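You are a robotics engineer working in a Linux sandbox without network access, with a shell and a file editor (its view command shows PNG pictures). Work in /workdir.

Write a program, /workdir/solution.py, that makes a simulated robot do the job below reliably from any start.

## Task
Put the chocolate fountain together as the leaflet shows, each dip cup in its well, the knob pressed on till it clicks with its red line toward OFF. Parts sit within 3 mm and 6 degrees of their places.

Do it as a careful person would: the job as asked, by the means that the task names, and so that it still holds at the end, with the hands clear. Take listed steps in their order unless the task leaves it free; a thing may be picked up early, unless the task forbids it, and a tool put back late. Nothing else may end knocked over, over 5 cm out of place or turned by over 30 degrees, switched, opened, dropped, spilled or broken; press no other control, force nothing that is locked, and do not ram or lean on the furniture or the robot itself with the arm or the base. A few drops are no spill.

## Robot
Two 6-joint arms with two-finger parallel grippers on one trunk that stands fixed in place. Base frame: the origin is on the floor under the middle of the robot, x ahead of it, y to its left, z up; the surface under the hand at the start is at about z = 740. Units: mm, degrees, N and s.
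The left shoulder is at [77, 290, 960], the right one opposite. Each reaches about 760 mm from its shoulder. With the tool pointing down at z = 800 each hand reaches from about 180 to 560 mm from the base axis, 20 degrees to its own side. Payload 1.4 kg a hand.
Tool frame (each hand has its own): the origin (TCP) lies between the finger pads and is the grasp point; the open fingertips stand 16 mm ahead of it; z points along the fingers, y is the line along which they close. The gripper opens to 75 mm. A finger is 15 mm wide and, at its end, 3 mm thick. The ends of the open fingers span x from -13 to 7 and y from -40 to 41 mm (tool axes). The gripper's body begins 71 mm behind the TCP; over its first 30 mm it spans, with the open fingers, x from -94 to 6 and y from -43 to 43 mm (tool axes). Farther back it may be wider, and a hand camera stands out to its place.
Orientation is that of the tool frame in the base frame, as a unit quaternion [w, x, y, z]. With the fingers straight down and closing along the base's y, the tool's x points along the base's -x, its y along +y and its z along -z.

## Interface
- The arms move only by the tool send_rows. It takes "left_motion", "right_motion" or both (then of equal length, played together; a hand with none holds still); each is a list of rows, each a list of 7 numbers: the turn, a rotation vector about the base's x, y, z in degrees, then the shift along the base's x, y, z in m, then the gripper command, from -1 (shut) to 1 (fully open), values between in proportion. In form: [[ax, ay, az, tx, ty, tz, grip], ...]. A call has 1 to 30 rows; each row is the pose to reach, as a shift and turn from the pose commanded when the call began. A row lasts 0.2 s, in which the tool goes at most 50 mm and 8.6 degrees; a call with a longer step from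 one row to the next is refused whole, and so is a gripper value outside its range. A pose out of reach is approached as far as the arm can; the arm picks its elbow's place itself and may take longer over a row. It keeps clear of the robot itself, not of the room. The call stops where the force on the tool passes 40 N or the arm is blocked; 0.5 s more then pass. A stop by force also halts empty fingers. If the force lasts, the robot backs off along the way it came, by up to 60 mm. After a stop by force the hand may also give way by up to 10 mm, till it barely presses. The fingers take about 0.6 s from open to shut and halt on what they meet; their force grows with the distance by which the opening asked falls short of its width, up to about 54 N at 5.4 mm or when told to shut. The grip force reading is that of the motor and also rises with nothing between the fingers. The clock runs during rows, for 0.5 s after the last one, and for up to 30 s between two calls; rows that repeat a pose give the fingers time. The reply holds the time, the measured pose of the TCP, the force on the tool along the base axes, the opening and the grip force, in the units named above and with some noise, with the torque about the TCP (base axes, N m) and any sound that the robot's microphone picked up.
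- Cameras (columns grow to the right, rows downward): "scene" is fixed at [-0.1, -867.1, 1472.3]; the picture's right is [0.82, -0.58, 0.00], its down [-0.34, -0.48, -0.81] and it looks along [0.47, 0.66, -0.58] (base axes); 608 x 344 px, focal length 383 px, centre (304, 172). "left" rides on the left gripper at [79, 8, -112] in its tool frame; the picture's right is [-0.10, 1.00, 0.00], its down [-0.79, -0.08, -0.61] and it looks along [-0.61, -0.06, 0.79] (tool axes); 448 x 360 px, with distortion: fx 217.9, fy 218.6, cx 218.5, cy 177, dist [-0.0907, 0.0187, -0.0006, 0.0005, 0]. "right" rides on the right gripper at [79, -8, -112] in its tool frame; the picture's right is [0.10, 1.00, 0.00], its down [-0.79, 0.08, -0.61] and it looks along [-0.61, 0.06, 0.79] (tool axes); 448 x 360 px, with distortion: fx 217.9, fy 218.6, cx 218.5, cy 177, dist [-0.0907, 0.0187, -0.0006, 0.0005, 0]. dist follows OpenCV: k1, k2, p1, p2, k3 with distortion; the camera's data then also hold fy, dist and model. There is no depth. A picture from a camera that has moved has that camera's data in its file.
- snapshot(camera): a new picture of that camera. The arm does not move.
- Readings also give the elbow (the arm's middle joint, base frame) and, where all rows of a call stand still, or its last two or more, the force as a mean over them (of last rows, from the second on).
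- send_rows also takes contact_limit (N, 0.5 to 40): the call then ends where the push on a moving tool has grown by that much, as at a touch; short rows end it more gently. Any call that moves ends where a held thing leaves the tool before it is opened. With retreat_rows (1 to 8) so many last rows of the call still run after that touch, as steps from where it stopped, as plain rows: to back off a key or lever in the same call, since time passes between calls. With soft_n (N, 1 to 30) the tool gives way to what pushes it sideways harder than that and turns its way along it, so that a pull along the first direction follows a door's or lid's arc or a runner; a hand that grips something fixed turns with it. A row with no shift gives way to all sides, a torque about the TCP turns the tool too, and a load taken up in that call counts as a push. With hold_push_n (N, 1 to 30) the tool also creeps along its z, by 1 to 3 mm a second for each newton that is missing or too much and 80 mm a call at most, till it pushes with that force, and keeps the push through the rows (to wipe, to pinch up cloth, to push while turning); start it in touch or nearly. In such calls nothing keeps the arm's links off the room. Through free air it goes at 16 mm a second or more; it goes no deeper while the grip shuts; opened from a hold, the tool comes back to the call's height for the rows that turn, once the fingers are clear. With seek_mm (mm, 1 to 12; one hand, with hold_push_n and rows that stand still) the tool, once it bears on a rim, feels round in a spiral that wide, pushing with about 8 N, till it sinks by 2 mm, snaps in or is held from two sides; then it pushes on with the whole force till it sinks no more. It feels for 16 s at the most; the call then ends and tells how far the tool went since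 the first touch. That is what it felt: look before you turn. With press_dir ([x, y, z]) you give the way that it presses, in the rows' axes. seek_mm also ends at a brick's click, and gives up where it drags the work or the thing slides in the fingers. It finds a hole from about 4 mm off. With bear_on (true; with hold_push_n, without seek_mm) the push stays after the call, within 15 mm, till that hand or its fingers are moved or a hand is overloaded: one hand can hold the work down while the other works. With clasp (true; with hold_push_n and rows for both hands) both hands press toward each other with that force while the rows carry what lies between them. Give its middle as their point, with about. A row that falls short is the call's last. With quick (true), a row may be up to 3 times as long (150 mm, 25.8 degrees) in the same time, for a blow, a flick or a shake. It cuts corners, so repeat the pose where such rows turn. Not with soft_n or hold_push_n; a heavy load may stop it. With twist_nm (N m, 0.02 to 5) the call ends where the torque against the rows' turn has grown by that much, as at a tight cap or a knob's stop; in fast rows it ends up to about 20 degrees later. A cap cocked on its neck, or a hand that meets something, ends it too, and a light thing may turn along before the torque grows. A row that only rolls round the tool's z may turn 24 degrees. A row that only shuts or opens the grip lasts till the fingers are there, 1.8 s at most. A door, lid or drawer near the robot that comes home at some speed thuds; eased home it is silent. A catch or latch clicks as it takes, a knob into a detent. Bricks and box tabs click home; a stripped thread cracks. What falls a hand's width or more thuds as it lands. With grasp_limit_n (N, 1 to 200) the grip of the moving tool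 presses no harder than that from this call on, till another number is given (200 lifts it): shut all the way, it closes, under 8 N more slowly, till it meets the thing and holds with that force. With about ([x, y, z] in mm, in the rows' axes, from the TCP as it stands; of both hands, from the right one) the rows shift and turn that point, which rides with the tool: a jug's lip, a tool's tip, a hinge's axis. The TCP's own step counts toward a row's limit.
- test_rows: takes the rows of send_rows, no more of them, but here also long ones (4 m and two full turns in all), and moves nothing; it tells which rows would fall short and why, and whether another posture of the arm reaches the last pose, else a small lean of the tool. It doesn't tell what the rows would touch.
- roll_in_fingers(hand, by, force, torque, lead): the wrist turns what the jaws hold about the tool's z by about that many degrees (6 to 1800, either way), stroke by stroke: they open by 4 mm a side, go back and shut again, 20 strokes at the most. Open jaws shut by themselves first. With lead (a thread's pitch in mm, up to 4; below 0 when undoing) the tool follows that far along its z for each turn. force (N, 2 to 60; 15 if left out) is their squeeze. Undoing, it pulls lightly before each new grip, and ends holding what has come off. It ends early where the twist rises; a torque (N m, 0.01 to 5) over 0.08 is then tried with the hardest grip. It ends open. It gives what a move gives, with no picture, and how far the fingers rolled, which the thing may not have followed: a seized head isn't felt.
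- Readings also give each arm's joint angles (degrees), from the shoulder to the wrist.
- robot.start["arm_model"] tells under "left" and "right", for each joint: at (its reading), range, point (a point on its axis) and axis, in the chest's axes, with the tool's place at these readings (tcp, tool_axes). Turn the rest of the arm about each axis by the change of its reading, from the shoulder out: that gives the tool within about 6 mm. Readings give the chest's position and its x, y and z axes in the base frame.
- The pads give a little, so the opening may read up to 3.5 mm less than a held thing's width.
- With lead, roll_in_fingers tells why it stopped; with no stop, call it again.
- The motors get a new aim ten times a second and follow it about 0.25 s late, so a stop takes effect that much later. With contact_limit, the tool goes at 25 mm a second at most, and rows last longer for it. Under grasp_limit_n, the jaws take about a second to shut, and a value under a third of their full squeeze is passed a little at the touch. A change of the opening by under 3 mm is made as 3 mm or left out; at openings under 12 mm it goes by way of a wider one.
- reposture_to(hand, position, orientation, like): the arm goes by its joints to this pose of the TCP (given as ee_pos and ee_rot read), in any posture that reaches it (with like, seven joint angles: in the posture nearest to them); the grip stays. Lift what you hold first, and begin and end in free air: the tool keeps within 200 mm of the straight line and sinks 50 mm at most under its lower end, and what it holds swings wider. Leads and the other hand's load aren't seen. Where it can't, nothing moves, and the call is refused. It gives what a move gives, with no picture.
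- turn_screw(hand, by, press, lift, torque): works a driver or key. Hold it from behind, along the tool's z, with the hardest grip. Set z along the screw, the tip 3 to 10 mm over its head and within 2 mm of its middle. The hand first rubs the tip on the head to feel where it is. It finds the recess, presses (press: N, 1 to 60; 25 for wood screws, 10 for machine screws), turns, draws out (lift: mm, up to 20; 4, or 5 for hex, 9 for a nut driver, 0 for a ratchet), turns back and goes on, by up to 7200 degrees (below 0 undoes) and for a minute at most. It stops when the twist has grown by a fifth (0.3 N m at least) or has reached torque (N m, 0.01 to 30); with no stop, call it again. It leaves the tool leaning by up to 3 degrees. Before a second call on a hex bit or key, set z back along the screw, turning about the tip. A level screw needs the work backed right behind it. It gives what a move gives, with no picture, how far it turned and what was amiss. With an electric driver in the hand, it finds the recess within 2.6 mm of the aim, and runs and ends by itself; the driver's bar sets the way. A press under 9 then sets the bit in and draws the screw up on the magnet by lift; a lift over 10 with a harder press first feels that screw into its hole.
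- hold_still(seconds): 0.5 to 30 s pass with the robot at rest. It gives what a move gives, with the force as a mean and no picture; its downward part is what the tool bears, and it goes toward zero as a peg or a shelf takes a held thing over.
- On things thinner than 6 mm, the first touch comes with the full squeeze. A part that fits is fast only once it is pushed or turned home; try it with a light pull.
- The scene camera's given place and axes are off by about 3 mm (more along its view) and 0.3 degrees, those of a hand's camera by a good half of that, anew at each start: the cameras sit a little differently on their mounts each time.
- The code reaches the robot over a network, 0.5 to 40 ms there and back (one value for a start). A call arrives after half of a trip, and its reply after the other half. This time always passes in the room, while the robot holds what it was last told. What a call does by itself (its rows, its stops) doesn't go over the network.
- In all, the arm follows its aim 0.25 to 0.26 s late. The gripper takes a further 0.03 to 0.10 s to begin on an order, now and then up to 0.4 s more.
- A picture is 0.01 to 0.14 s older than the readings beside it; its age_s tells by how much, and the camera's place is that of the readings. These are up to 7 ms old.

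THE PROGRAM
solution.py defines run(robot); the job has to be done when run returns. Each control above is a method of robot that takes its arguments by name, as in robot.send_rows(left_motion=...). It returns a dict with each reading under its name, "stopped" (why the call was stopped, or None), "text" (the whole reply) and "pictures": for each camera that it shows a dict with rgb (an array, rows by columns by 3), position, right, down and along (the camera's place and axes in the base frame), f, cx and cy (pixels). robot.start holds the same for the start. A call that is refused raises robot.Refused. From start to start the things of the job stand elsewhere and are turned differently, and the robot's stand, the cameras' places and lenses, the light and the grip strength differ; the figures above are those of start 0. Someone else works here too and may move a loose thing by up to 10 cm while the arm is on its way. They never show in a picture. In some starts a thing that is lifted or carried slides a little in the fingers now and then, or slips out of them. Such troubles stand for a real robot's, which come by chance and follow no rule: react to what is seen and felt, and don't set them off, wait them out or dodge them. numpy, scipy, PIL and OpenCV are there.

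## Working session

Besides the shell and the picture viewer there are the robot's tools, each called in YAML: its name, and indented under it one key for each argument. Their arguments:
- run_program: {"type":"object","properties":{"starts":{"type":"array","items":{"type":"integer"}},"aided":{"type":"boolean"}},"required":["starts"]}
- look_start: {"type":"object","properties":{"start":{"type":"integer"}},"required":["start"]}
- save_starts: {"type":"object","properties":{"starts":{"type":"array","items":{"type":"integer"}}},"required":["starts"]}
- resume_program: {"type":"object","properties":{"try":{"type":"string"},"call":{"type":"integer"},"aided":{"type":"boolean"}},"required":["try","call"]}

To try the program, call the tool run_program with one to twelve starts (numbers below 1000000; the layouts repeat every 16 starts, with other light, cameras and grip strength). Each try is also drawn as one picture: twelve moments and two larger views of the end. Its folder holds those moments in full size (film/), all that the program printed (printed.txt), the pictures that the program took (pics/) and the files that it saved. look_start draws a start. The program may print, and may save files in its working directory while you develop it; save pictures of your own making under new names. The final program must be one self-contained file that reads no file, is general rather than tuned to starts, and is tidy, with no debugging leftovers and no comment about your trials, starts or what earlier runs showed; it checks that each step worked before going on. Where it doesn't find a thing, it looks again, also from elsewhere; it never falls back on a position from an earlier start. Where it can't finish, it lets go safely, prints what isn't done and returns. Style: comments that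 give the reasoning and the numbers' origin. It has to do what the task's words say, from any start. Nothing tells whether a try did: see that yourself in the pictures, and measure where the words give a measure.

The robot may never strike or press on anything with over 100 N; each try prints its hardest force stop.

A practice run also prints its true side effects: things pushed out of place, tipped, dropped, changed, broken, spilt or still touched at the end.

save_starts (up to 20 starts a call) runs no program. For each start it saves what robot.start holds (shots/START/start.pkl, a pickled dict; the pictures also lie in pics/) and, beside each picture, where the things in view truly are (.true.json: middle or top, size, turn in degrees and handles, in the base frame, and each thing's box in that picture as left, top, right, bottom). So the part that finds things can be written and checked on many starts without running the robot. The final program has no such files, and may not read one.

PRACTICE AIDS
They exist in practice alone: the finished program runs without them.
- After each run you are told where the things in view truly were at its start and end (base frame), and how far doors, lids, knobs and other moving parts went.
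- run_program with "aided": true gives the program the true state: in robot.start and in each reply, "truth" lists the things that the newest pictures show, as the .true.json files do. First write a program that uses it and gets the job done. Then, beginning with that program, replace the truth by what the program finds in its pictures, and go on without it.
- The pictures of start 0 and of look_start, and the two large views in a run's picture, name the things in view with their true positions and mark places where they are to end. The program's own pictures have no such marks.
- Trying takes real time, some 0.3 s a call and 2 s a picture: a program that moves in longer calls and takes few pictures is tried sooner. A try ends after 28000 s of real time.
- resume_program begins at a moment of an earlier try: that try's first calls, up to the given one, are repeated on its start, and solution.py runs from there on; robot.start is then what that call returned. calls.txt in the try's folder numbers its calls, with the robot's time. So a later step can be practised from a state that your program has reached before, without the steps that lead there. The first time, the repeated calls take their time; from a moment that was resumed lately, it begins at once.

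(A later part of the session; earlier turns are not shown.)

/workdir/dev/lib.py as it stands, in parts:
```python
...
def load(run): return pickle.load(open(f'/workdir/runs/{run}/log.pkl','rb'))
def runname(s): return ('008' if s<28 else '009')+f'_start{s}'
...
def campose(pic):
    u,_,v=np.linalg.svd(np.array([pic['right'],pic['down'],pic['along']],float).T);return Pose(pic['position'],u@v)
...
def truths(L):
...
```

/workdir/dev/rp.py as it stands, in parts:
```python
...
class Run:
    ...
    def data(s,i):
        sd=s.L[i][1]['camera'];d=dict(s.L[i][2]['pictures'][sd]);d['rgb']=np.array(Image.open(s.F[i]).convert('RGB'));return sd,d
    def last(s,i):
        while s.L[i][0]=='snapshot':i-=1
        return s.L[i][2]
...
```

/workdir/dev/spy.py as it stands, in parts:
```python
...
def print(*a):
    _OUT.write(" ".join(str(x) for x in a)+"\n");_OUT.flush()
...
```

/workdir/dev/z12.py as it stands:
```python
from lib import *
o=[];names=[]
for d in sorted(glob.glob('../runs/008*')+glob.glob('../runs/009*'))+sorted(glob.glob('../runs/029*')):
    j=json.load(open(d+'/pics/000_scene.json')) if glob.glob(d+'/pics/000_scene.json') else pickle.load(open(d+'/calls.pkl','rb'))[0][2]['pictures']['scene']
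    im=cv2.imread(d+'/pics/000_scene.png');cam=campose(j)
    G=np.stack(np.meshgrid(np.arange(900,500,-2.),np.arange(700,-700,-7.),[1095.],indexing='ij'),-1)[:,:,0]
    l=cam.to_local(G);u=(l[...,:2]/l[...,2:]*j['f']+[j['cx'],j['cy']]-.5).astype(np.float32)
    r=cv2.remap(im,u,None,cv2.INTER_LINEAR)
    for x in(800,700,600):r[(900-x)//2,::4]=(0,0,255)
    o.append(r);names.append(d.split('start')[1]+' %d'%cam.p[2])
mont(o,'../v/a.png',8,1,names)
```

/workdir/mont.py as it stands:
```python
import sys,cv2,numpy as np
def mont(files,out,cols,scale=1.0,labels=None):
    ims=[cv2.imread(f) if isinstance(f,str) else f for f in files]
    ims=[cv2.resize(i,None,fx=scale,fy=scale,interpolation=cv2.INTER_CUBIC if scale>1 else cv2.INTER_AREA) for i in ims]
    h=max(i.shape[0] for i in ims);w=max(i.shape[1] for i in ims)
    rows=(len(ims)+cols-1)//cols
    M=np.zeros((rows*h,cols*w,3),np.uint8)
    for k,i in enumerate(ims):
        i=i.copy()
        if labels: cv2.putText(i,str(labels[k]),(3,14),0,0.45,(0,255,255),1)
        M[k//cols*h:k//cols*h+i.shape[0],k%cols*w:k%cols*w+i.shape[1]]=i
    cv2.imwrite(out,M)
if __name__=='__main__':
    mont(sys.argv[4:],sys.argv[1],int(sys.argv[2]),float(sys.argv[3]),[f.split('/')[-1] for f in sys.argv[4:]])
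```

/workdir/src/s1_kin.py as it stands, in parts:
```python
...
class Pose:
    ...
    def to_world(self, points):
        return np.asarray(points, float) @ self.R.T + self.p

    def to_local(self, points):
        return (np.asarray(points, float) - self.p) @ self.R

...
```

```bash
cd /workdir; cat src/s5_find.py; cat dev/spy.py; cat dev/sm.py; cat dev/ed.py; cat build.py
```

```text
# ----------------------------------------------------------------- finding

CELL = 3.0  # mm between the places of the table that are tried
AREA = np.stack(np.meshgrid(np.arange(200, 860, CELL), np.arange(-780, 700, CELL), [TABLE_Z],
                            indexing="ij"), -1)[:, :, 0]  # all that either hand can reach, and a margin
ON_TABLE = np.array([1.0, 1.0, 0.0, 0.0, 0.0, 0.0])  # a standing thing can only be elsewhere in x and y


def table_hue(world, pictures):
    """The commonest colour on the middle of the table."""
    points = AREA[30:170:4, 100:420:4].reshape(-1, 3)
    pixels = [picture.project(world.camera(picture), points) for picture in pictures]
    hues = np.vstack([lookup(picture.hue, at[picture.shows(at)]) for picture, at in zip(pictures, pixels)])
    hue = np.median(hues, axis=0)
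    for reach in (0.15, 0.1, 0.06):
        hue = np.median(hues[np.linalg.norm((hues - hue)[:, :2], axis=1) < reach], axis=0)
    return hue


def outline_scores(picture, camera, kind, places):
    """How well a round part standing at each place explains the colours, from 0 to 1.

    Seen from the camera, each of its rings covers a disc of the table. Just inside
    the outline of these discs has to be the part's colour, just outside the table's.
    """
    rings = np.vstack([solid.corners for solid in kind.solids])
    height = camera.p[2] - places[0, 2]
    growth = height / (height - rings[:, 1])
    angles = np.linspace(0, 2 * np.pi, 20, endpoint=False)
    ways = np.c_[np.cos(angles), np.sin(angles), 0 * angles]
    away = (places - camera.p) * [1, 1, 0]
    ahead = (away @ ways.T)[..., None]
    outermost = (ahead * (growth - 1) + rings[:, 0] * growth).argmax(-1)[..., None]
    outline = places[:, None] + away[:, None] * (growth[outermost] - 1) + ways * (rings[:, 0] * growth)[outermost]
    margin = ways * (2.4 + 0.03 * kind.radius) * np.hypot(1, ahead / height)
    outside, inside, deeper = (picture.labels_at(camera, outline + side * margin) for side in (1.2, -1, -2.2))
    own, seen = LABELS[kind.colour], (outside != UNSEEN) & (inside != UNSEEN)
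    fits = (inside == own) * (0.5 + 0.5 * (deeper == own)) * (outside != own) * (0.6 + 0.4 * (outside == TABLE))
    shares = (fits * seen).sum(1) / np.maximum(seen.sum(1), 0.8 * len(ways))
    return shares if kind.colour in ("pale", "dark") else np.sqrt(shares)  # nothing else has a cup's colour


def sightings(world, picture, kind, places):
    """The places, with their scores, at which the picture seems to show a part of this kind."""
    camera = world.camera(picture)
    # Farther off, or from lower down, parts are too small or hide each other.
    range_limit = 2.2 * (camera.p[2] - TABLE_Z - 0.7 * kind.height)
    places = places[np.einsum("ij,ij->i", places - camera.p, places - camera.p) < range_limit**2]
    places = places[picture.labels_at(camera, places + [-0.6 * kind.radius, 0, 3]) == LABELS[kind.colour]]
    for y in (-0.7, 0.7):
        places = places[picture.labels_at(camera, places + [0, y * kind.radius, kind.height / 3]) != TABLE]
    beside = places[:, None] + np.array([(0, 1, 0), (0, -1, 0), (-1, 0, 0)]) * (kind.radius + 10)
    places = places[(picture.labels_at(camera, beside) == TABLE).any(1)]
    found = []
    scores = outline_scores(picture, camera, kind, places) if len(places) else np.zeros(1)
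    while scores.max() > 0.5:
        near = np.linalg.norm(places - places[scores.argmax()], axis=1) < kind.radius + 10
        top = near & (scores > scores.max() - 0.1)
        found.append((places[top].mean(0), scores.max()))
        scores[near] = 0
    return found


def vacant(world, picture, thing):
    """Whether the picture shows bare table where most of this thing should be."""
    camera, pose = world.camera(picture), world.pose(thing)
    points = pose.to_world([(x * thing.kind.radius, y * thing.kind.radius, thing.kind.height / 4)
                            for x, y in itertools.product((-0.5, -0.2, 0.2, 0.5), repeat=2)])
    labels = picture.labels_at(camera, points[~world.hidden(points, camera.p, world.solids([thing]))])
    return (labels == TABLE).sum() > len(points) / 2


def find_round_parts(world, pictures, things):
    """Put each of these things where most pictures agree that it stands, if anywhere.

    The best supported go first, so that two parts alike in colour don't claim one place.
    """
    places = AREA.reshape(-1, 3)
    for thing in things:
        thing.anchor = thing.mark = None
    offers, solids = [], world.solids([thing for thing in world.things if thing.carrier in (None, *SIDES)])
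    for kind in {thing.kind for thing in things}:
        found = [(place, score) for picture in pictures for place, score in sightings(world, picture, kind, places)
                 if not world.hidden(place[None] + kind.height / 2 * UP, world.camera(picture).p, solids)[0]]
        for place, _ in found:
            spots, scores = zip(*(other for other in found if np.linalg.norm(other[0] - place) < 15))
            offers.append((((np.array(scores) - 0.4)**2).sum(), kind, np.mean(spots, axis=0)))
    for support, kind, place in sorted(offers, key=lambda offer: -offer[0]):
        waiting = [thing for thing in things if thing.kind is kind and thing.anchor is None]
        probe = place[None] + 5 * UP
        room = min((solid.distance(pose.to_local(probe))[0] for solid, pose in world.solids()), default=np.inf)
        if waiting and support > 0.04 and room > 0.6 * kind.radius:
            world.put(waiting[0], Pose(place), 6 * ON_TABLE)
            print(waiting[0].name[:6], round(support, 2))  #dbg


def colour_map(world, pictures, colour, height):
    """For each cell of the area, the share of the pictures that show this colour at this height."""
    votes, views = np.zeros(AREA.shape[:2], np.float32), np.full(AREA.shape[:2], 0.01, np.float32)
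    for picture in pictures:
        labels = picture.labels_at(world.camera(picture), AREA + height * UP)
        votes += labels == LABELS[colour]
        views += labels != UNSEEN
    return votes / views


def find_rectangle(shares, depth, width, yaws, sides):
    """The pose at which a rectangle best covers a colour map, and a score up to 1.

    `sides` lists the outward directions of the sides along which the colour has to end.
    """
    band = max(10.0, depth / 6)  # so wide a strip inside each side is compared with one outside
    reach = int((np.hypot(depth, width) / 2 + band) / CELL)
    cells = np.moveaxis(np.mgrid[-reach:reach + 1, -reach:reach + 1], 0, -1) * CELL
    best = None, 0.0
    for yaw in yaws:
        local = cells @ about_z(yaw)[:2, :2]
        beyond = np.abs(local) - [depth / 2, width / 2]
        kernel = np.zeros(cells.shape[:2], np.float32)
        for side in sides:
            facing = (local @ side > 0) & (beyond @ np.abs(side[::-1]) < 0)
            for sign in (1, -1):
                strip = facing & (np.abs(sign * (beyond @ np.abs(side)) - band / 2) < band / 2)
                kernel -= sign * strip / strip.sum() / len(sides)
        scores = cv2.filter2D(shares, -1, kernel, borderType=cv2.BORDER_REPLICATE)
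        if scores.max() > best[1]:
            best = Pose(AREA.reshape(-1, 3)[scores.argmax()], about_z(yaw)), scores.max()
    return best


def find_square_thing(world, pictures, thing):
    """Put the base, the auger's holder or the leaflet where it shows, if anywhere."""
    around = np.array([(-1, 0), (0, 1), (0, -1), (1, 0)])
    shares = colour_map(world, pictures, thing.kind.colour, 20 if thing.name == "base" else 4)
    if thing.name == "base":
        pose, score = find_rectangle(shares, *PLATE[:2], range(-90, 90, 2), around)
    elif thing.name == "holder":
        pose, score = find_rectangle(shares, 80, 80, range(-45, 45, 5), around)
    else:  # of the leaflet only a strip along its foot is sought; it faces the robot
        pose, score = find_rectangle(shares, 30, 420, range(-30, 31, 2), around[:3])
        pose = pose and pose @ Pose([-15, 0, 0])
    print(thing.name, round(score, 2))  #dbg
    if score < 0.2:
        return
    if thing.name == "base" and thing.anchor:  # it has been moved, but hardly turned right round
        pose = pose @ Pose([0, 0, 0], about_z(180 * (pose.R[:, 0] @ thing.anchor.R[:, 0] < 0)))
    elif thing.name == "base":  # the plate looks the same both ways round, but the housing's steel ring is off its middle
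        steel = colour_map(world, pictures, "pale", HOUSING_TOP)
        apart = np.linalg.norm(AREA[:, :, None] - pose.to_world([[HOUSING_X, 0, 0], [-HOUSING_X, 0, 0]]), axis=-1)
        rings = [steel[np.abs(apart[..., way] - 13) < 5].mean() for way in (0, 1)]
        print("steel", np.round(rings, 2) * 100)  #dbg
        pose = pose @ Pose([0, 0, 0], about_z(180 * np.argmax(rings)))
    world.put(thing, pose, 6 * ON_TABLE + [0, 0, 0, 0, 0, 2])


def match_each(world, pictures, things=None, rough=False):
    """Match these things, or all, in one picture after the other. Returns the fits together."""
    total = Fit()
    for index, picture in enumerate(pictures):
        fit = world.match([picture], world.known() if things is None else things, rough)
        total.update({(index, thing): lengths for (_, thing), lengths in fit.items()})
    return total


def find_all(world, pictures):
    """Find every thing, and the arms' errors with them.

    At first the pictures disagree by centimetres. The base is found all the same; fitting to
    it brings them near enough for the small parts, and fitting to these does the rest.
    """
    start, round_parts = world.spread.copy(), [thing for thing in world.things[3:] if thing.name != "auger"]
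    for stage in range(3):
        world.spread = start.copy()  # the same pictures must not count twice
        for thing in world.things:
            thing.anchor = None
        for thing in world.things[:3 if stage else 1]:
            find_square_thing(world, pictures, thing)
        find_round_parts(world, pictures, round_parts if stage else [])
        match_each(world, pictures, rough=stage < 2)
        if HOOK: HOOK(stage)  #dbg
HOOK = None  #dbg


def red_line(picture, camera, knob):
    """The direction of the knob's red line in the knob's frame, and its doubt (degrees). None if unseen.

    The line runs from the middle of the top to its rim. It is drawn in all directions,
    and a little off the middle, and compared with the redness of the top's pixels.
    From 200 mm straight above that is good to about half a degree.
    """
    top = knob @ Pose(UP * RED_LINE_Z)
    elevation, distance = unit(top.to_local(camera.p))[2], np.linalg.norm(camera.p - top.p)
    rim = picture.project(camera, top.to_world([about_z(angle)[:, 0] * 11.0 for angle in range(0, 360, 15)]))
    mask = cv2.fillConvexPoly(np.zeros_like(picture.free), np.round(rim * 16).astype(np.int32), 1, shift=4)
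    if elevation < 0.35 or len(rows) < 30 or not picture.shows(picture.project(camera, top.p)):
        return None
    rgb = picture.rgb[rows, columns].astype(float)
    red = (rgb[:, 0] * np.median(rgb[:, 1] / (rgb[:, 0] + 1)) - rgb[:, 1]) / (rgb[:, 0] + 10)
    red = unit(red.clip(-0.2 * red.max()) - red.clip(-0.2 * red.max()).mean())
    stroke = np.array(list(itertools.product(np.linspace(1.3, 8.7, 11), (-0.55, 0.0, 0.55), [0.0])))

    def likeness(guess):
        pixels = picture.project(camera, top.to_world(stroke @ about_z(guess[0]).T + [*guess[1:], 0]))
        drawn = np.exp(-cdist(np.c_[columns, rows], pixels, "sqeuclidean") / (2 * 0.65**2)).sum(1)
        return unit(drawn - drawn.mean()) @ red

    first = max(itertools.product(range(0, 360, 15), (-1.2, 0, 1.2), (-1.2, 0, 1.2)), key=likeness)
    fit = minimize(lambda guess: (guess[1:]**2).sum() * 0.0003 - likeness(guess), first, method="Nelder-Mead",
                   options={"initial_simplex": first + np.r_[[[0, 0, 0]], np.diag([4, 0.4, 0.4])], "xatol": 0.03})
    print("  line", fit.x, round(-fit.fun, 2), round(elevation, 2))  #dbg
    return (fit.x[0], 0.6 / elevation**2 * max(1.0, distance / 200)**2) if -fit.fun > 0.65 else None


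# ---- dev only
import pickle,builtins,traceback,os
np.set_printoptions(precision=1,suppress=True,linewidth=220)
_OUT=open("out.txt","w");_LOG=[];_HOOK=[None]
def print(*a):
    _OUT.write(" ".join(str(x) for x in a)+"\n");_OUT.flush()
_TN={'fountain base':'base','fountain basin':'basin','long tower sleeve':'long sleeve','short tower sleeve':'short sleeve','large fountain tier':'large tier','medium fountain tier':'medium tier','small fountain tier':'small tier','fountain auger':'auger','fountain crown':'crown','control knob':'knob','fountain leaflet':'leaflet','auger holder':'holder',**{c+' dip cup':c+' cup' for c in('pink','teal','yellow','purple')}}
_TRUTH={}
def extras(r): return {k:v for k,v in r.items() if not k.startswith(('left_','right_','left joints','right joints','chest','clock','pictures','text','truth','stopped','arm_model'))}
def _strip(r):
    r=dict(r)
    if r.get('pictures'): r['pictures']={k:{a:b for a,b in v.items() if a!='rgb'} for k,v in r['pictures'].items()}
    return r
class Spy:
    def __init__(s,robot): s._r=robot;s.start=robot.start;s.Refused=robot.Refused;_LOG.append(('start',{},_strip(robot.start)))
    def __getattr__(s,n):
        def f(**k):
            r=getattr(s._r,n)(**k);_LOG.append((n,k,_strip(r)))
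            if n=='snapshot':
                _TRUTH['now']=r.get('truth') or []
                for t in _TRUTH['now']:
                    if t['name']=='fountain base':_TRUTH['base']=t
            e={a:b for a,b in extras(r).items() if 'mean' not in a}
            if e and n!='snapshot':print('  [%d]'%(len(_LOG)-1),e)
            return r
        return f
def debug(job,pictures,fit,thing):
    picture=pictures[-1];w=job.world;s='  #%d %s'%(len(_LOG)-1,' '.join('%s%.2f'%(p.side[0],fit.share(p.side)) for p in pictures))
    s+=' base %.2f rest %s'%(fit.share(job.base),w.state[w.rest[picture.side]][:3])
    low=[(t.name,round(float(fit.share(t)),2)) for t in w.known() if fit.length(t)>15 and fit.share(t)<.35 and t is not thing and t.name not in('auger','holder')]
    if thing is not None and thing.anchor is not None:
        B=w.pose(job.base);P=B.inverse()@w.pose(thing);c=P.to_world(UP*thing.kind.height/2)
        s+=' | %s %.2f/%.0f nudge %s seat %s lean %.1f'%(thing.name[:6],fit.share(thing),fit.length(thing),w.state[thing.slot][:5],P.p-job.seat(thing),P.lean())
        tb=_TRUTH.get('base');T=[t for t in _TRUTH.get('now',[]) if _TN.get(t['name'])==thing.name]
        if tb and T:
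            TB=Pose(tb['centre'][:2]+[740],about_z(tb['yaw']+90))@Pose([1,0,0]);t=min(T,key=lambda t:np.linalg.norm(TB.to_local(t['centre'])-c))
            s+=' | err %s tilt %s'%(c-TB.to_local(t['centre']),t['tilt'])
            if thing.name=='knob':s+=' yaw %.0f'%wrap(t['yaw']-tb['yaw'])
    print(s,low or '')
_EV=[];_DEPTH=[0]
def _wrap(name):
    g=getattr(World,name)
    def enc(a):
        if isinstance(a,Thing):return ('T',int(a.slot[0]))
        if isinstance(a,Picture):return ('P',a.call,a.side,a.q,a.gap)
        if isinstance(a,Pose):return ('F',a.p.copy(),a.R.copy())
        if isinstance(a,list):return [enc(x) for x in a]
        if isinstance(a,tuple):return ('U',[enc(x) for x in a])
        return a
    def f(self,*a,**k):
        if not _DEPTH[0]:_EV.append(('q',len(_LOG)-1,dict(self.q),{}));_EV.append((name,len(_LOG)-1,[enc(x) for x in a],{i:enc(x) for i,x in k.items()}))
        _DEPTH[0]+=1
        try:return g(self,*a,**k)
        finally:_DEPTH[0]-=1
    setattr(World,name,f)
for _n in('put','loosen','match','refit','track'):_wrap(_n)
_pi=Picture.__init__
def _init(s,data,side,q,gap,mount):_pi(s,data,side,q,gap,mount);s.call=len(_LOG)-1;s.gap=gap
Picture.__init__=_init
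_fa=find_all
def find_all(w,pics):
    _DEPTH[0]+=1;_fa(w,pics);_DEPTH[0]-=1
    for t in w.known():_EV.append(('put',len(_LOG)-1,[('T',int(t.slot[0])),('F',t.anchor.p,t.anchor.R),np.zeros(6)],{}))
    _EV.append(('state',len(_LOG)-1,[w.state.copy(),w.spread.copy(),dict(w.q),dict(w.looked)],{}))
class Quit(Exception):pass
def dropped(job,part):
    p=job.world.pose(part);r=job.arms.robot.snapshot(camera='scene')
    print('  DROPPED from',p.p,[(t['centre'],t['tilt']) for t in r.get('truth') or [] if _TN.get(t['name'])==part.name])
def checkpoint(job,part):
    w,a=job.world,job.arms;F=lambda p:p and (p.p,p.R)
    pickle.dump(dict(call=len(_LOG)-1,state=w.state,spread=w.spread,q=w.q,looked=w.looked,things=[(F(t.anchor),w.things.index(t.carrier) if isinstance(t.carrier,Thing) else t.carrier,t.mark) for t in w.things],
      aim={s:F(p) for s,p in a.aim.items()},mounts={s:F(p) for s,p in w.mounts.items()},opening=a.opening,lag=a.lag,hue=a.table_hue,table=job.table,truth=_TRUTH,chest=a.robot.start['chest position']),open('ck%d.pkl'%job.parts.index(part),'wb'))
    print('@',job.parts.index(part),'call',len(_LOG)-1)
def restore(robot,path):
    d=pickle.load(open(path,'rb'));robot.start=dict(robot.start);robot.start['chest position']=d['chest']
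    robot.start['pictures']={s:dict(position=[0,0,0],right=[1,0,0],down=[0,1,0],along=[0,0,1]) for s in SIDES}
    job=Job(robot);w,a=job.world,job.arms;w.state,w.spread,w.q=d['state'],d['spread'],d['q'];w.looked=d.get('looked',dict(w.q));F=lambda p:p and Pose(*p)
    for t,(an,c,m) in zip(w.things,d['things']):t.anchor,t.carrier,t.mark=F(an),w.things[c] if isinstance(c,int) else c,m
    a.aim={s:F(p) for s,p in d['aim'].items()};w.mounts.update({s:F(p) for s,p in d['mounts'].items()});a.opening,a.lag,a.table_hue,job.table=d['opening'],d['lag'],d['hue'],d['table'];_TRUTH.update(d['truth'])
    _LOG[0][2]['mounts']=d['mounts'];_EV.clear()
    for t in w.known():_EV.append(('put',0,[('T',int(t.slot[0])),('F',t.anchor.p,t.anchor.R),np.zeros(6),('T',int(t.carrier.slot[0])) if isinstance(t.carrier,Thing) else t.carrier],{}))
    _EV.append(('state',0,[w.state.copy(),w.spread.copy(),dict(w.q),dict(w.looked)],{}))
    return job
_run=run
def run(robot):
    try:_run(Spy(robot))
    except Exception:
        print(traceback.format_exc());builtins.print(traceback.format_exc()[-400:])
    finally:
        if not _HOOK[0]:pickle.dump(_LOG,open('calls.pkl','wb'));pickle.dump(_EV,open('events.pkl','wb'))
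from lib import *
import re,os
SEAT={'knob':[(-67,0,35)],'basin':[(17.6,0,95)],'long sleeve':[(17.6,0,138)],'large tier':[(17.6,0,168)],'short sleeve':[(17.6,0,191),(17.6,0,237)],'medium tier':[(17.6,0,214)],'small tier':[(17.6,0,260)],'auger':[(17.6,0,182.5)],'crown':[(17.6,0,281)],**{n:[(*p,35)] for n,p in WELLS.items()}}
def summary(d):
    txt=open(d+'/out.txt').read();out=[]
    for blk in re.split(r'^@ ',txt,flags=re.M)[1:]:
        L=blk.splitlines();name=' '.join(L[1].split()[:-1]) if len(L)>1 else '?';n=lambda k:sum(l.startswith('  '+k) for l in L);ev=[]
        if n('dip')>2:ev.append('%d dips'%n('dip'))
        if n('down')>1:ev.append('%d downs'%n('down'))
        if n('sink')>18:ev.append('%d sinks'%n('sink'))
        un=collections.Counter(l.strip()[:60] for l in L if l.startswith(('  UNABLE','  DROPPED','  MISSING','  VACANT','STOP','  MOVED','NOT')))
        ev+=[k+(' x%d'%v if v>1 else '') for k,v in un.items()]
        ev+=[l.strip()[:70] for l in L if l.startswith('  [') and not('snap' in l and name=='knob')][:3]
        if name=='knob' and 'snap' not in blk:ev.append('NO SNAP')
        if ev:out.append('  '+name+': '+'; '.join(ev))
    if 'Traceback' in txt:out.append('  '+' | '.join(txt.strip().splitlines()[-4:])[:300])
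    L=pickle.load(open(d+'/calls.pkl','rb'));last={};B=None;first=None
    for i,c in enumerate(L):
        T=c[2].get('truth') or []
        for t in T:
            if t['name']=='fountain base':B=t;first=first or t
        for t in T:
            n=TN.get(t['name'])
            if n in SEAT and B:
                P=Pose(B['centre'][:2]+[740],about_z(B['yaw']+90))@Pose([1,0,0]);o=P.to_local(t['centre'])-np.array(SEAT[n]);k=np.linalg.norm(o,axis=1).argmin()
                last[n,k]=(o[k],t['tilt'],wrap(t['yaw']-B['yaw']),i)
    bad=['%s %s t%d #%d'%(n,o.round(1),t,i) for (n,k),(o,t,y,i) in last.items() if np.linalg.norm(o)>2.3 or t>2]
    s='%s: %d calls %.0fs'%(os.path.basename(d),len(L),[c[2]['clock'] for c in L if 'clock' in c[2]][-1])
    if B:s+=' | knob yaw %s base moved %s %.0f | off: %s'%(last.get(('knob',0),[0,0,'?'])[2],np.subtract(B['centre'],first['centre'])[:2],B['yaw']-first['yaw'],bad)
    print('\n'.join([s]+out))
for a in sys.argv[1:]:
    for d in sorted(glob.glob('/workdir/runs/%s*'%a)):summary(d)
import glob
def _p(f): return glob.glob(f'/workdir/src/{f}*.py')[0] if len(f)==2 else f if f[0]=='/' else '/workdir/'+f
def sub(f,a,b,n=1):
    f=_p(f);s=open(f).read();assert a in s,(f,a);open(f,'w').write(s.replace(a,b) if n==0 else s.replace(a,b,n))
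def cut(f,a,b,new):
    f=_p(f);s=open(f).read();i=s.index(a);j=s.index(b,i) if b else len(s);open(f,'w').write(s[:i]+new+s[j:])
import glob,sys,re
s=''.join(open(f).read() for f in sorted(glob.glob('/workdir/src/s*.py')))
if 'final' in sys.argv: s=''.join(l for l in s.splitlines(True) if not l.rstrip().endswith('#dbg'))
else: s+=open('/workdir/dev/spy.py').read()
for a in sys.argv[1:]:
    if a.endswith('.py'): s+='\n'+open(a).read()
compile(s,'solution.py','exec');open('/workdir/solution.py','w').write(s);print(len(s.splitlines()),'lines')
```

```bash
cd /workdir/dev; export OMP_NUM_THREADS=1 OPENBLAS_NUM_THREADS=1; python3 z12.py; cat lib.py | head -40; ls ../shots | tr '\n' ' '; ls ../runs | tr '\n' ' '
```

```text
import sys,pickle,glob,json,time
sys.path.insert(0,'/workdir')
from mont import mont
for _f in sorted(glob.glob('/workdir/src/s*.py')): exec(compile(open(_f).read(),_f,'exec'))
np.set_printoptions(precision=2,suppress=True,linewidth=200)
def load(run): return pickle.load(open(f'/workdir/runs/{run}/log.pkl','rb'))
def runname(s): return ('008' if s<28 else '009')+f'_start{s}'
def quat(q): return Rotation.from_quat([q[1],q[2],q[3],q[0]]).as_matrix()
def campose(pic):
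    u,_,v=np.linalg.svd(np.array([pic['right'],pic['down'],pic['along']],float).T);return Pose(pic['position'],u@v)
def reading(r,side): return Pose(r[side+'_ee_pos'],quat(r[side+'_ee_rot']))
TN={'fountain base':'base','fountain basin':'basin','long tower sleeve':'long sleeve','short tower sleeve':'short sleeve','large fountain tier':'large tier','medium fountain tier':'medium tier','small fountain tier':'small tier','fountain auger':'auger','fountain crown':'crown','control knob':'knob','fountain leaflet':'leaflet','auger holder':'holder',**{c+' dip cup':c+' cup' for c in('pink','teal','yellow','purple')}}
NAMES=list(KINDS)+['short sleeve']
CH={'left':Chain([60,300,960]),'right':Chain([60,-300,960])}
def setup(L):
    mounts={}
    for e in L:
        if e['cam']!='scene' and e['cam'] not in mounts: mounts[e['cam']]=reading(e['read'],e['cam']).inverse()@campose(e['pic'])
    w=World(CH,mounts,NAMES);pics=[]
    for e in L:
        if e['cam']=='scene':continue
        s=e['cam'];q=CH[s].solve(campose(e['pic'])@mounts[s].inverse());p=Picture(e['pic'],s,q,e['read'][s+'_finger_gap'],mounts[s]);p.tag=e['tag'];pics.append(p)
    return w,pics
def truths(L):
    T=[]
    for e in L:
        for t in e['truth'] or []:
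            n=TN.get(t['name'])
            if n is None: continue
            if not any(a==n and np.hypot(*(np.array(t['centre'])-b['centre'])[:2])<30 for a,b in T): T.append((n,t))
    out=[]
    for n,t in T:
        R=about_z(t['yaw']+90);p=np.array(t['centre'][:2]+[t['foot_top_z'][0]],float)
        if n=='leaflet':p=p-96*R[:,0]
        out.append((n,Pose(p,R)))
    return out
def draw(w,p,sc=2,things=None,gamma=.8):
    im=cv2.resize((255*(p.rgb[...,::-1]/255.)**gamma).astype(np.uint8),None,fx=sc,fy=sc,interpolation=cv2.INTER_CUBIC)
    w.q[p.side]=p.q;cam=w.camera(p)
    for t,(P,S) in w.visible_edges(p,things or w.known()).items():
0 1 10 11 12 13 14 15 2 3 4 5 6 7 8 9 002_start2 003_start0 004_start0 004_start4 005_start0 006_start0 007_start0 008_start16 008_start17 008_start18 008_start19 008_start20 008_start21 008_start22 008_start23 008_start24 008_start25 008_start26 008_start27 009_start28 009_start29 009_start30 009_start31 010_start16 011_start0 012_start0 013_start0 014_start0 014_start1 015_start0 015_start1 016_start0 017_start0 018_start3 019_start3 020_start3 020_start4 021_start4 021_start5 021_start7 022_start2 022_start4 022_start5 022_start6 022_start7 022_start8 023_start2 023_start6 024_start3 025_start32 025_start33 025_start36 025_start37 026_start33 027_start33 028_start33 029_start34 029_start35 029_start37 029_start38 029_start39 029_start40 029_start41 029_start42 030_start35 030_start38 030_start40 030_start42 031_start40 031_start42 
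```

View /workdir/v/a.png

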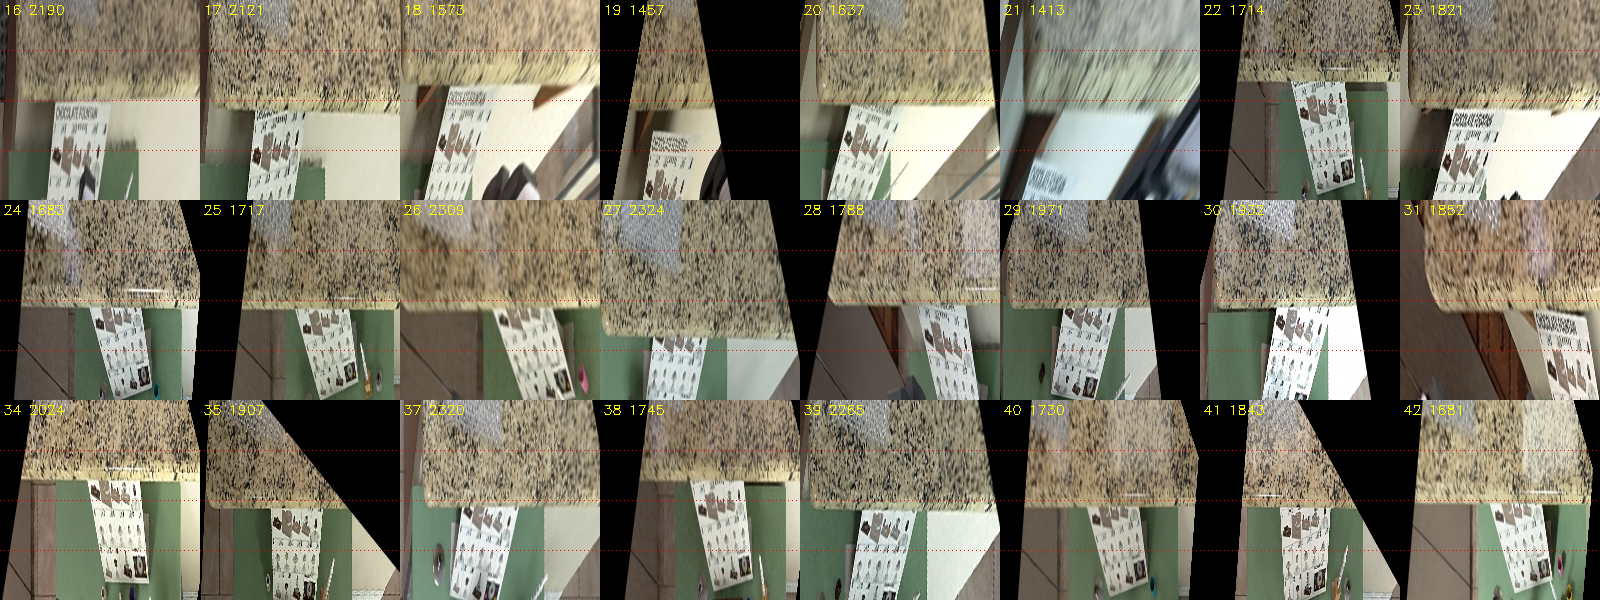

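```bash
cd /workdir/dev; export OMP_NUM_THREADS=1 OPENBLAS_NUM_THREADS=1; cat > z13.py <<'E'
from lib import *
def counter_edge(data):
    xs=np.arange(540.,860.,4.)
    G=np.stack(np.meshgrid(xs,np.arange(-500,500,12.),[1088.],indexing='ij'),-1)[:,:,0]
    l=campose(data).to_local(G);u=(l[...,:2]/l[...,2:]*data['f']+[data['cx'],data['cy']]-.5).astype(np.float32)
    tone=cv2.remap(np.log(data['rgb'].mean(2,dtype=np.float32)+20),u,None,cv2.INTER_LINEAR,borderValue=np.nan)
    sp=np.nan_to_num(np.nanmedian(np.abs(np.diff(tone,axis=1)),axis=1))
    sp=np.log(sp+.01)
    st=np.convolve(sp,np.repeat([1,-1],8)/8,'valid')
    return xs[st.argmax()+8]-2,st.max(),np.sort(st[np.abs(np.arange(len(st))-st.argmax())>10])[-1]
R=collections.defaultdict(list)
for s in range(16):
    d=pickle.load(open(f'../shots/{s}/start.pkl','rb'))['pictures']['scene'];R[s%16].append((s,*np.round(counter_edge(d),2)))
for d in sorted(glob.glob('../runs/008*')+glob.glob('../runs/009*'))+sorted(glob.glob('../runs/029*')+glob.glob('../runs/025*')):
    j=json.load(open(d+'/pics/000_scene.json')) if glob.glob(d+'/pics/000_scene.json') else pickle.load(open(d+'/calls.pkl','rb'))[0][2]['pictures']['scene']
    j['rgb']=cv2.imread(d+'/pics/000_scene.png');s=int(d.split('start')[1]);R[s%16].append((s,*np.round(counter_edge(j),2)))
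    if 'dist' in j: print(s,j['dist'])
for k in R:print(k,[tuple(float(v) for v in r) for r in R[k]])
E
python3 z13.py 2>&1 | grep -v Warn
```

```text
0 [(0.0, 698.0, 0.54, 0.43), (16.0, 710.0, 1.2, 0.37), (32.0, 706.0, 0.56, 0.43)]
1 [(1.0, 690.0, 1.32, 0.55), (17.0, 682.0, 1.63, 0.5), (33.0, 714.0, 0.85, 0.52)]
2 [(2.0, 682.0, 0.88, 0.79), (18.0, 698.0, 0.71, 0.58), (34.0, 750.0, 1.12, 0.3)]
3 [(3.0, 694.0, 0.96, 0.27), (19.0, 694.0, 0.97, 0.64), (35.0, 686.0, 1.46, 0.36)]
4 [(4.0, 686.0, 1.31, 0.12), (20.0, 694.0, 1.4, 0.21), (36.0, 694.0, 0.69, 0.61)]
5 [(5.0, 726.0, 0.61, 0.47), (21.0, 694.0, 1.12, 0.36), (37.0, 690.0, 1.55, 0.15), (37.0, 690.0, 1.55, 0.15)]
6 [(6.0, 734.0, 0.98, 0.47), (22.0, 738.0, 1.31, 0.16), (38.0, 746.0, 0.86, 0.25)]
7 [(7.0, 690.0, 1.76, 0.18), (23.0, 682.0, 1.45, 0.46), (39.0, 686.0, 1.7, 0.31)]
8 [(8.0, 690.0, 1.16, 0.29), (24.0, 694.0, 0.97, 0.28), (40.0, 690.0, 0.84, 0.27)]
9 [(9.0, 666.0, 0.94, 0.29), (25.0, 686.0, 0.93, 0.21), (41.0, 690.0, 1.34, 0.37)]
10 [(10.0, 686.0, 1.24, 0.31), (26.0, 686.0, 0.67, 0.25), (42.0, 698.0, 1.12, 0.21)]
11 [(11.0, 638.0, 1.1, 0.59), (27.0, 626.0, 1.53, 0.2)]
12 [(12.0, 702.0, 1.1, 0.55), (28.0, 694.0, 0.96, 0.36)]
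13 [(13.0, 690.0, 1.77, 0.19), (29.0, 690.0, 1.19, 0.32)]
14 [(14.0, 698.0, 1.47, 0.21), (30.0, 694.0, 1.74, 0.4)]
15 [(15.0, 710.0, 1.45, 0.3), (31.0, 722.0, 0.63, 0.47)]
```

```bash
cd /workdir/dev; export OMP_NUM_THREADS=1 OPENBLAS_NUM_THREADS=1; cat > z14.py <<'E'
from lib import *
o=[];names=[]
for s in range(16):
    j=pickle.load(open(f'../shots/{s}/start.pkl','rb'))['pictures']['scene'];im=j['rgb'][...,::-1].copy();cam=campose(j)
    G=np.stack(np.meshgrid(np.arange(900,500,-2.),np.arange(700,-700,-7.),[1088.],indexing='ij'),-1)[:,:,0]
    l=cam.to_local(G);u=(l[...,:2]/l[...,2:]*j['f']+[j['cx'],j['cy']]-.5).astype(np.float32)
    r=cv2.remap(im,u,None,cv2.INTER_LINEAR)
    for x in(800,700,600):r[(900-x)//2,::4]=(0,0,255)
    o.append(r);names.append('%d %d'%(s,cam.p[2]))
    T=truths(load(runname(s+16)));D=dict(T);print(s,'housing',D['base'].to_world([17.6,0,0])[:2].round(),'leaflet',D['leaflet'].p[:2].round() if 'leaflet' in D else None,'cam',cam.p.round())
mont(o,'../v/a.png',8,1,names)
E
python3 z14.py
```

```text
0 housing [522. -24.] leaflet [633.  72.] cam [  -0. -867. 1472.]
1 housing [512. -16.] leaflet [680.  34.] cam [-549. 1005. 2081.]
2 housing [543.  80.] leaflet None cam [ 132.  833. 1475.]
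3 housing [516.  70.] leaflet [644.  12.] cam [   4. -464. 1754.]
4 housing [529. -25.] leaflet [656.  -7.] cam [ -69. 1194. 2146.]
5 housing [524. -70.] leaflet [651. -14.] cam [  -6. -753. 1611.]
6 housing [545.  -4.] leaflet [699. -53.] cam [ 195. -653. 1675.]
7 housing [528.  21.] leaflet [649. -29.] cam [-142. 1067. 2275.]
8 housing [510. 100.] leaflet [678.  13.] cam [ 238. -657. 1670.]
9 housing [523. -94.] leaflet [654. -72.] cam [-324.  512. 2332.]
10 housing [518.  20.] leaflet [680.   9.] cam [ 285. -595. 1726.]
11 housing [501.  84.] leaflet [622.  39.] cam [ 178.  842. 1480.]
12 housing [ 507. -105.] leaflet [ 670. -140.] cam [ 159.  548. 1645.]
13 housing [524.  29.] leaflet [665. -45.] cam [ 100. 1077. 1674.]
14 housing [531. -28.] leaflet [ 657. -143.] cam [-221. 1131. 2074.]
15 housing [ 512. -165.] leaflet [ 666. -276.] cam [   -7. -1200.  1808.]
```

View /workdir/v/a.png

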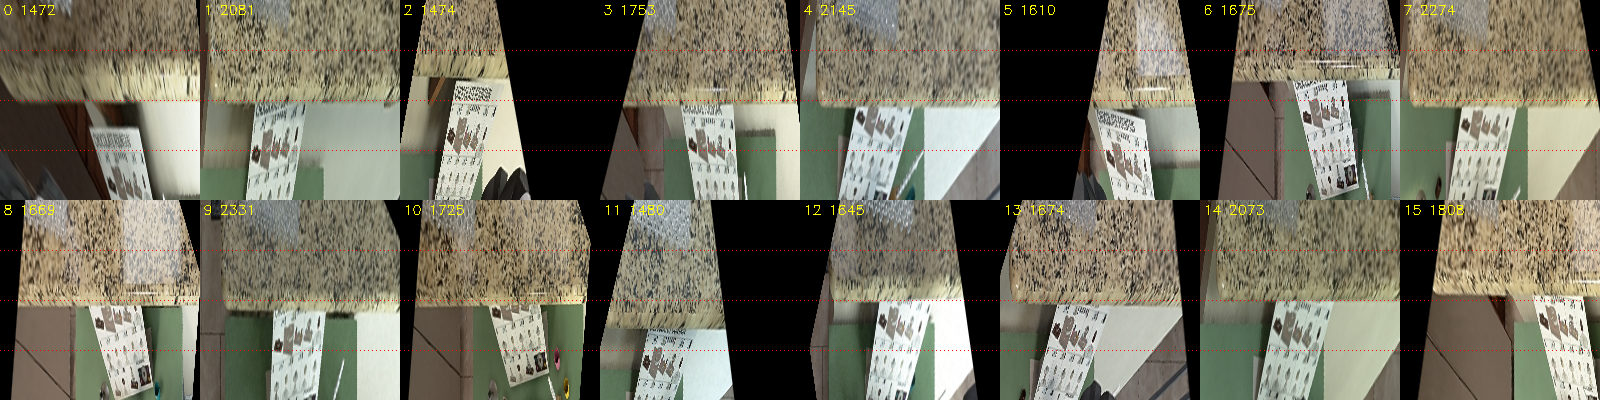

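```bash
cd /workdir/dev; export OMP_NUM_THREADS=1 OPENBLAS_NUM_THREADS=1; cat rp.py; cat > z15.py <<'E'
from lib import *
import os
for d in sorted(glob.glob('../runs/02[0-9]*')+glob.glob('../runs/03*')):
    if not os.path.exists(d+'/calls.pkl'):continue
    L=pickle.load(open(d+'/calls.pkl','rb'));last={};tcp=None
    for i,c in enumerate(L):
        if 'left_ee_pos' in c[2]:tcp=np.round([c[2]['left_ee_pos'],c[2]['right_ee_pos']])
        for t in c[2].get('truth') or []:
            n=t['name']
            if n in('fountain base','auger holder','fountain leaflet'):
                p=np.r_[t['centre'][:2],t['yaw']]
                if n in last and np.abs(p-last[n][0]).max()>5:print(os.path.basename(d),n,'#%d->#%d'%(last[n][1],i),last[n][0],p-last[n][0],tcp.ravel())
                last[n]=p,i
E
python3 z15.py; head -c 2500 ../runs/030_start38/out.txt | tail -c 1800
```

```text
from lib import *
import io,contextlib
from PIL import Image
_TN=TN
class Run:
    def __init__(s,name):
        s.dir=f'/workdir/runs/{name}';s.L=pickle.load(open(s.dir+'/calls.pkl','rb'))
        F=[f for f in sorted(glob.glob(s.dir+'/pics/*.png'),key=lambda f:int(f.split('/')[-1].split('_')[0])) if not f.split('/')[-1].startswith('000')]
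        s.F=dict(zip([i for i,c in enumerate(s.L) if c[0]=='snapshot'],F));s.start=s.L[0][2];s.i=0
        s.mounts={sd:Pose(*p) for sd,p in s.start['mounts'].items()} if 'mounts' in s.start else {sd:read_pose(s.start,sd).inverse()@camera_pose(s.start['pictures'][sd]) for sd in SIDES}
    def data(s,i):
        sd=s.L[i][1]['camera'];d=dict(s.L[i][2]['pictures'][sd]);d['rgb']=np.array(Image.open(s.F[i]).convert('RGB'));return sd,d
    def last(s,i):
        while s.L[i][0]=='snapshot':i-=1
        return s.L[i][2]
    def picture(s,i):
        sd,d=s.data(i);p=Picture(d,sd,CH[sd].solve(camera_pose(d)@s.mounts[sd].inverse()),s.last(i)[sd+'_finger_gap'],s.mounts[sd]);p.call=i;return p
    def truth(s,i): return s.L[i][2].get('truth') or []
    def survey(s): return [s.picture(i) for i in sorted(s.F)[:12]]
    def truths(s,upto=19): return truths([{'truth':c[2].get('truth')} for c in s.L[:upto]])
    def replay(s,cb=None,upto=1e9):
        w=World(CH,s.mounts,("base","holder","leaflet")+STEPS);by={int(t.slot[0]):t for t in w.things}
        def pic(i):
            p=s.picture(i);o=opposite(p.side);p.blank_hand(w.hand(o).inverse()@w.camera(p),s.last(i)[o+'_finger_gap']);return p
        def dec(a):
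            if isinstance(a,list):return [dec(x) for x in a]
            if isinstance(a,tuple) and a and isinstance(a[0],str):
                return by[a[1]] if a[0]=='T' else pic(a[1]) if a[0]=='P' else tuple(dec(a[1])) if a[0]=='U' else Pose(a[1],a[2])
            return a
        for n,i,a,k in pickle.load(open(s.dir+'/events.pkl','rb')):
            if i>upto:break
            if n=='state':w.state,w.spread,w.q,w.looked=a[0].copy(),a[1].astype(float),dict(a[2]),dict(a[3]);continue
            if n=='q':w.q=dict(a);continue
            a=dec(a)
            with contextlib.redirect_stdout(io.StringIO()):r=getattr(w,n)(*a,**{x:dec(y) for x,y in k.items()})
            for p in a[0] if n=='track' and cb else ():cb(w,p,r)
        return w
def tiles(name,calls,out='../v/a.png',cols=3,sc=2,scale=.6,crop=None):
    R=Run(name);o=[]
    def cb(w,p,r):
        if p.call in calls:
            im=draw(w,p,sc);o.append(im if crop is None else im[crop[1]*sc:crop[3]*sc,crop[0]*sc:crop[2]*sc])
    R.replay(cb,max(calls));mont(o,out,cols,scale,sorted(calls))
if __name__=='__main__':
    tiles(sys.argv[1],[int(a) for a in sys.argv[2:]])
021_start5 fountain base #125->#126 [489. -72. -90.] [ 7.  2. -1.] [484.  54. 874. 433. -74. 808.]
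021_start7 fountain base #142->#143 [512.  23. -97.] [-6. -3.  1.] [544.  93. 885. 441.  32. 799.]
021_start7 fountain base #143->#144 [506.  20. -96.] [-7. -4.  3.] [544.  93. 885. 435.  24. 799.]
029_start38 fountain leaflet #735->#736 [799. -44. -84.] [ 7. 14.  0.] [ 294.  455. 1036.  726. -254.  765.]
030_start38 fountain base #19->#20 [563.  -4.  91.] [-11. -28.   0.] [ 395. -107.  842.  288. -461. 1040.]
to base -94.9
  direct 84.1 take [18.5 14.3] leave [79.4 55.3]
  plan 84.1 left [ 41.9 261.6  -4.4] None
  sightings [(array([ -5.3, -10.1,   0. ]), np.float64(1.0))]
  jump? left 0.65 -> 0.74 of 567 [ 1.7  1.2  0.3  0.1 -0.2 -0.2]
  JUMP
  jump? base 0.08 -> 0.31 of 60 [ 8.4  6.4 -0.   0.  -0.  -3. ]
  #21 l0.74 base 0.08 rest [1.8 1.  0.7] | knob 0.94/36 nudge [4.2 7.  0.  0.  0. ] seat [245.6 149.1 -26.5] lean 0.0 | err [14.5 30.  -0.3] tilt 0 yaw -95 [('base', 0.08)]
  line [177.7   0.5   0.3] 0.87 0.53
  mark 177.7 +- 2.5 to base -94.2
  settle 1 [-0.1  0.3  0.7] [0.  0.1 0. ]
  jump? left 0.68 -> 0.70 of 356 [ 0.7 -0.5  0.2  0.1 -0.1 -0. ]
  jump? base 0.24 -> 0.48 of 19 [11.1  1.8  0.   0.  -0.  -0.8]
  #23 l0.68 base 0.24 rest [0.5 0.5 0.3] | knob 0.77/35 nudge [4.5 6.9 0.  0.  0. ] seat [245.3 149.2 -26.5] lean 0.0 | err [14.2 30.  -0.3] tilt 0 yaw -95 [('base', 0.24)]
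  settle 1 [-0.1  0.3 -0.1] [ 0.  -0.2  0.1]
  gap 21.1 56.2
  local [-0.4 -0.1  0.3] [-0.7 -0.  -0.7]
  jump? left 0.70 -> 0.70 of 466 [-0.1 -0.4  0.2  0.1 -0.  -0. ]
  jump? base 0.07 -> 0.35 of 28 [11.1  5.2  0.   0.   0.  -0.6]
  #27 l0.70 base 0.07 rest [0.5 0.4 0.3] | knob 0.89/22 nudge [ 0.1  0.3 -0.1  0.1 -0. ] seat [246.8 146.3  -4.7] lean 0.4 | err [13.7 29.2  0.5] tilt 1 yaw -94 [('base', 0.07), ('yellow cup', 0.31)]
  jump? left 0.25 -> 0.32 of 173 [ 1.1  0.5 -4.7  0.  -1.  -0.9]
  jump? base 0.20 -> 0.23 of 156 [ 0.9 -7.  -0.   0.  -0.   1.7]
  jump? knob 0.66 -> 0.63 of 18 [-0.1 -0.3 -0.1  0.3 -0.  -0. ]
  #30 l0.25 base 0.20 rest [0.  0.  0.1] | knob 0.66/18 nudge [ 0.   0.2 -0.3  0.1 -0. ] seat [-0.8  0.2 26.9] lean 0.4 | err [ 6.6 22.9 -0.9] tilt 1 yaw 0 [('base', 0.2)]
  watch 27 [ 680.8 -124.5  844.7] [ 0.1  1.  -0.1] [ 1.4 -0.1 -0.1]
  jump? left 0.23 -> 0.29 of 168 [-2.1 -3.6
```

```bash
cd /workdir; awk '/^@ 7/,/^@ 8/' runs/029_start37/out.txt | cut -c1-220 | head -20; echo; awk '/^@ 7/,/^@ 8/' runs/025_start37/out.txt | cut -c1-220 | head -14; grep -h "start\|   s " runs/031_start40/out.txt | head -8
```

```text
@ 7 call 199
large tier 292.8
  direct 42.5 take [     33.2 1000000. ] leave [9.7 7.1]
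  plan 42.5 left [ 55.9  -0.7 321. ] None
  sightings []
  jump? left 0.70 -> 0.70 of 133 [-0.7 -1.3 -0.9  0.2  0.6  0. ]
  #201 l0.70 base 0.00 rest [-0.1 -0.6 -0.2] | large  0.70/133 nudge [4.2 2.5 0.  0.  0. ] seat [ 226.7  363.  -152. ] lean 0.0 | err [-0.7  3.  -0. ] tilt 0 
  settle 3 [-0.5 -0.5 -2.8] [-0.  -0.3  0.1]
  jump? left 0.67 -> 0.75 of 102 [ 4.6  0.3 -6.8 -0.3  0.9  0.5]
  #205 l0.67 base 0.00 rest [ 0.2  0.2 -0.3] | large  0.67/102 nudge [4.4 2.4 0.  0.  0. ] seat [ 226.9  363.  -152. ] lean 0.0 | err [-0.5  3.  -0. ] tilt 0 
  settle 3 [ 1.2  0.  -0.3] [0. 0. 0.]
  gap 0.0 39.7
  UNABLE the fingers did not close on it
large tier 317.4
  MISSING ['large tier']
large  1.16
  direct 1000006.7 take [1000000. 1000000.] leave [9.2 7.1]
  plan 1000006.7 right [ 31.8 317.  387.1] None
  UNABLE no grasp is in reach and clear of other things
large tier 340.8

   start [-5.5  5.3 11.  -0. ] [-1.6, 0.6, 7.4]
   s 0 [-1.4 -0.6 11.1 -4.2] [-2.4, 2.6, 2.8]
   s 1 [-0.2  1.2  3.3  4.5] [4.0, -5.3, -1.1]
   start [-4.8  5.4 11.1 -3. ] [-2.4, 1.0, 6.1]
   s 0 [-1.4 -1.9 10.8 -7.4] [-1.5, 1.3, 2.5]
   s 1 [-0.3  0.9  3.2  1. ] [1.4, -1.5, -0.8]
   start [-4.1  5.3 10.9  3. ] [-5.3, 2.0, 5.7]
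   s 0 [-1.  -1.4  9.6 -1.7] [-0.4, 2.1, 0.3]
```

```bash
cd /workdir; grep -c "^  #" runs/025*/out.txt runs/029*/out.txt | tr '\n' ' '; echo; grep -A4 "jump? base 0\.[0-3]" runs/025*/out.txt runs/029*/out.txt | grep "jump? base" | awk '$8>40 && $4<0.4' | cut -c1-90 | awk '{print $1,$4,$6,$8}' | sed 's/runs.//; s/.out.txt//' | tr '\n' ';' | head -c 3000
```

```text
runs/025_start32/out.txt:125 runs/025_start33/out.txt:141 runs/025_start36/out.txt:120 runs/025_start37/out.txt:13 runs/029_start34/out.txt:27 runs/029_start35/out.txt:126 runs/029_start37/out.txt:59 runs/029_start38/out.txt:83 runs/029_start39/out.txt:148 runs/029_start40/out.txt:130 runs/029_start41/out.txt:126 runs/029_start42/out.txt:35 
025_start33: 0.21 0.26 195;029_start41: 0.36 0.33 58;029_start41: 0.39 0.37 78;
```

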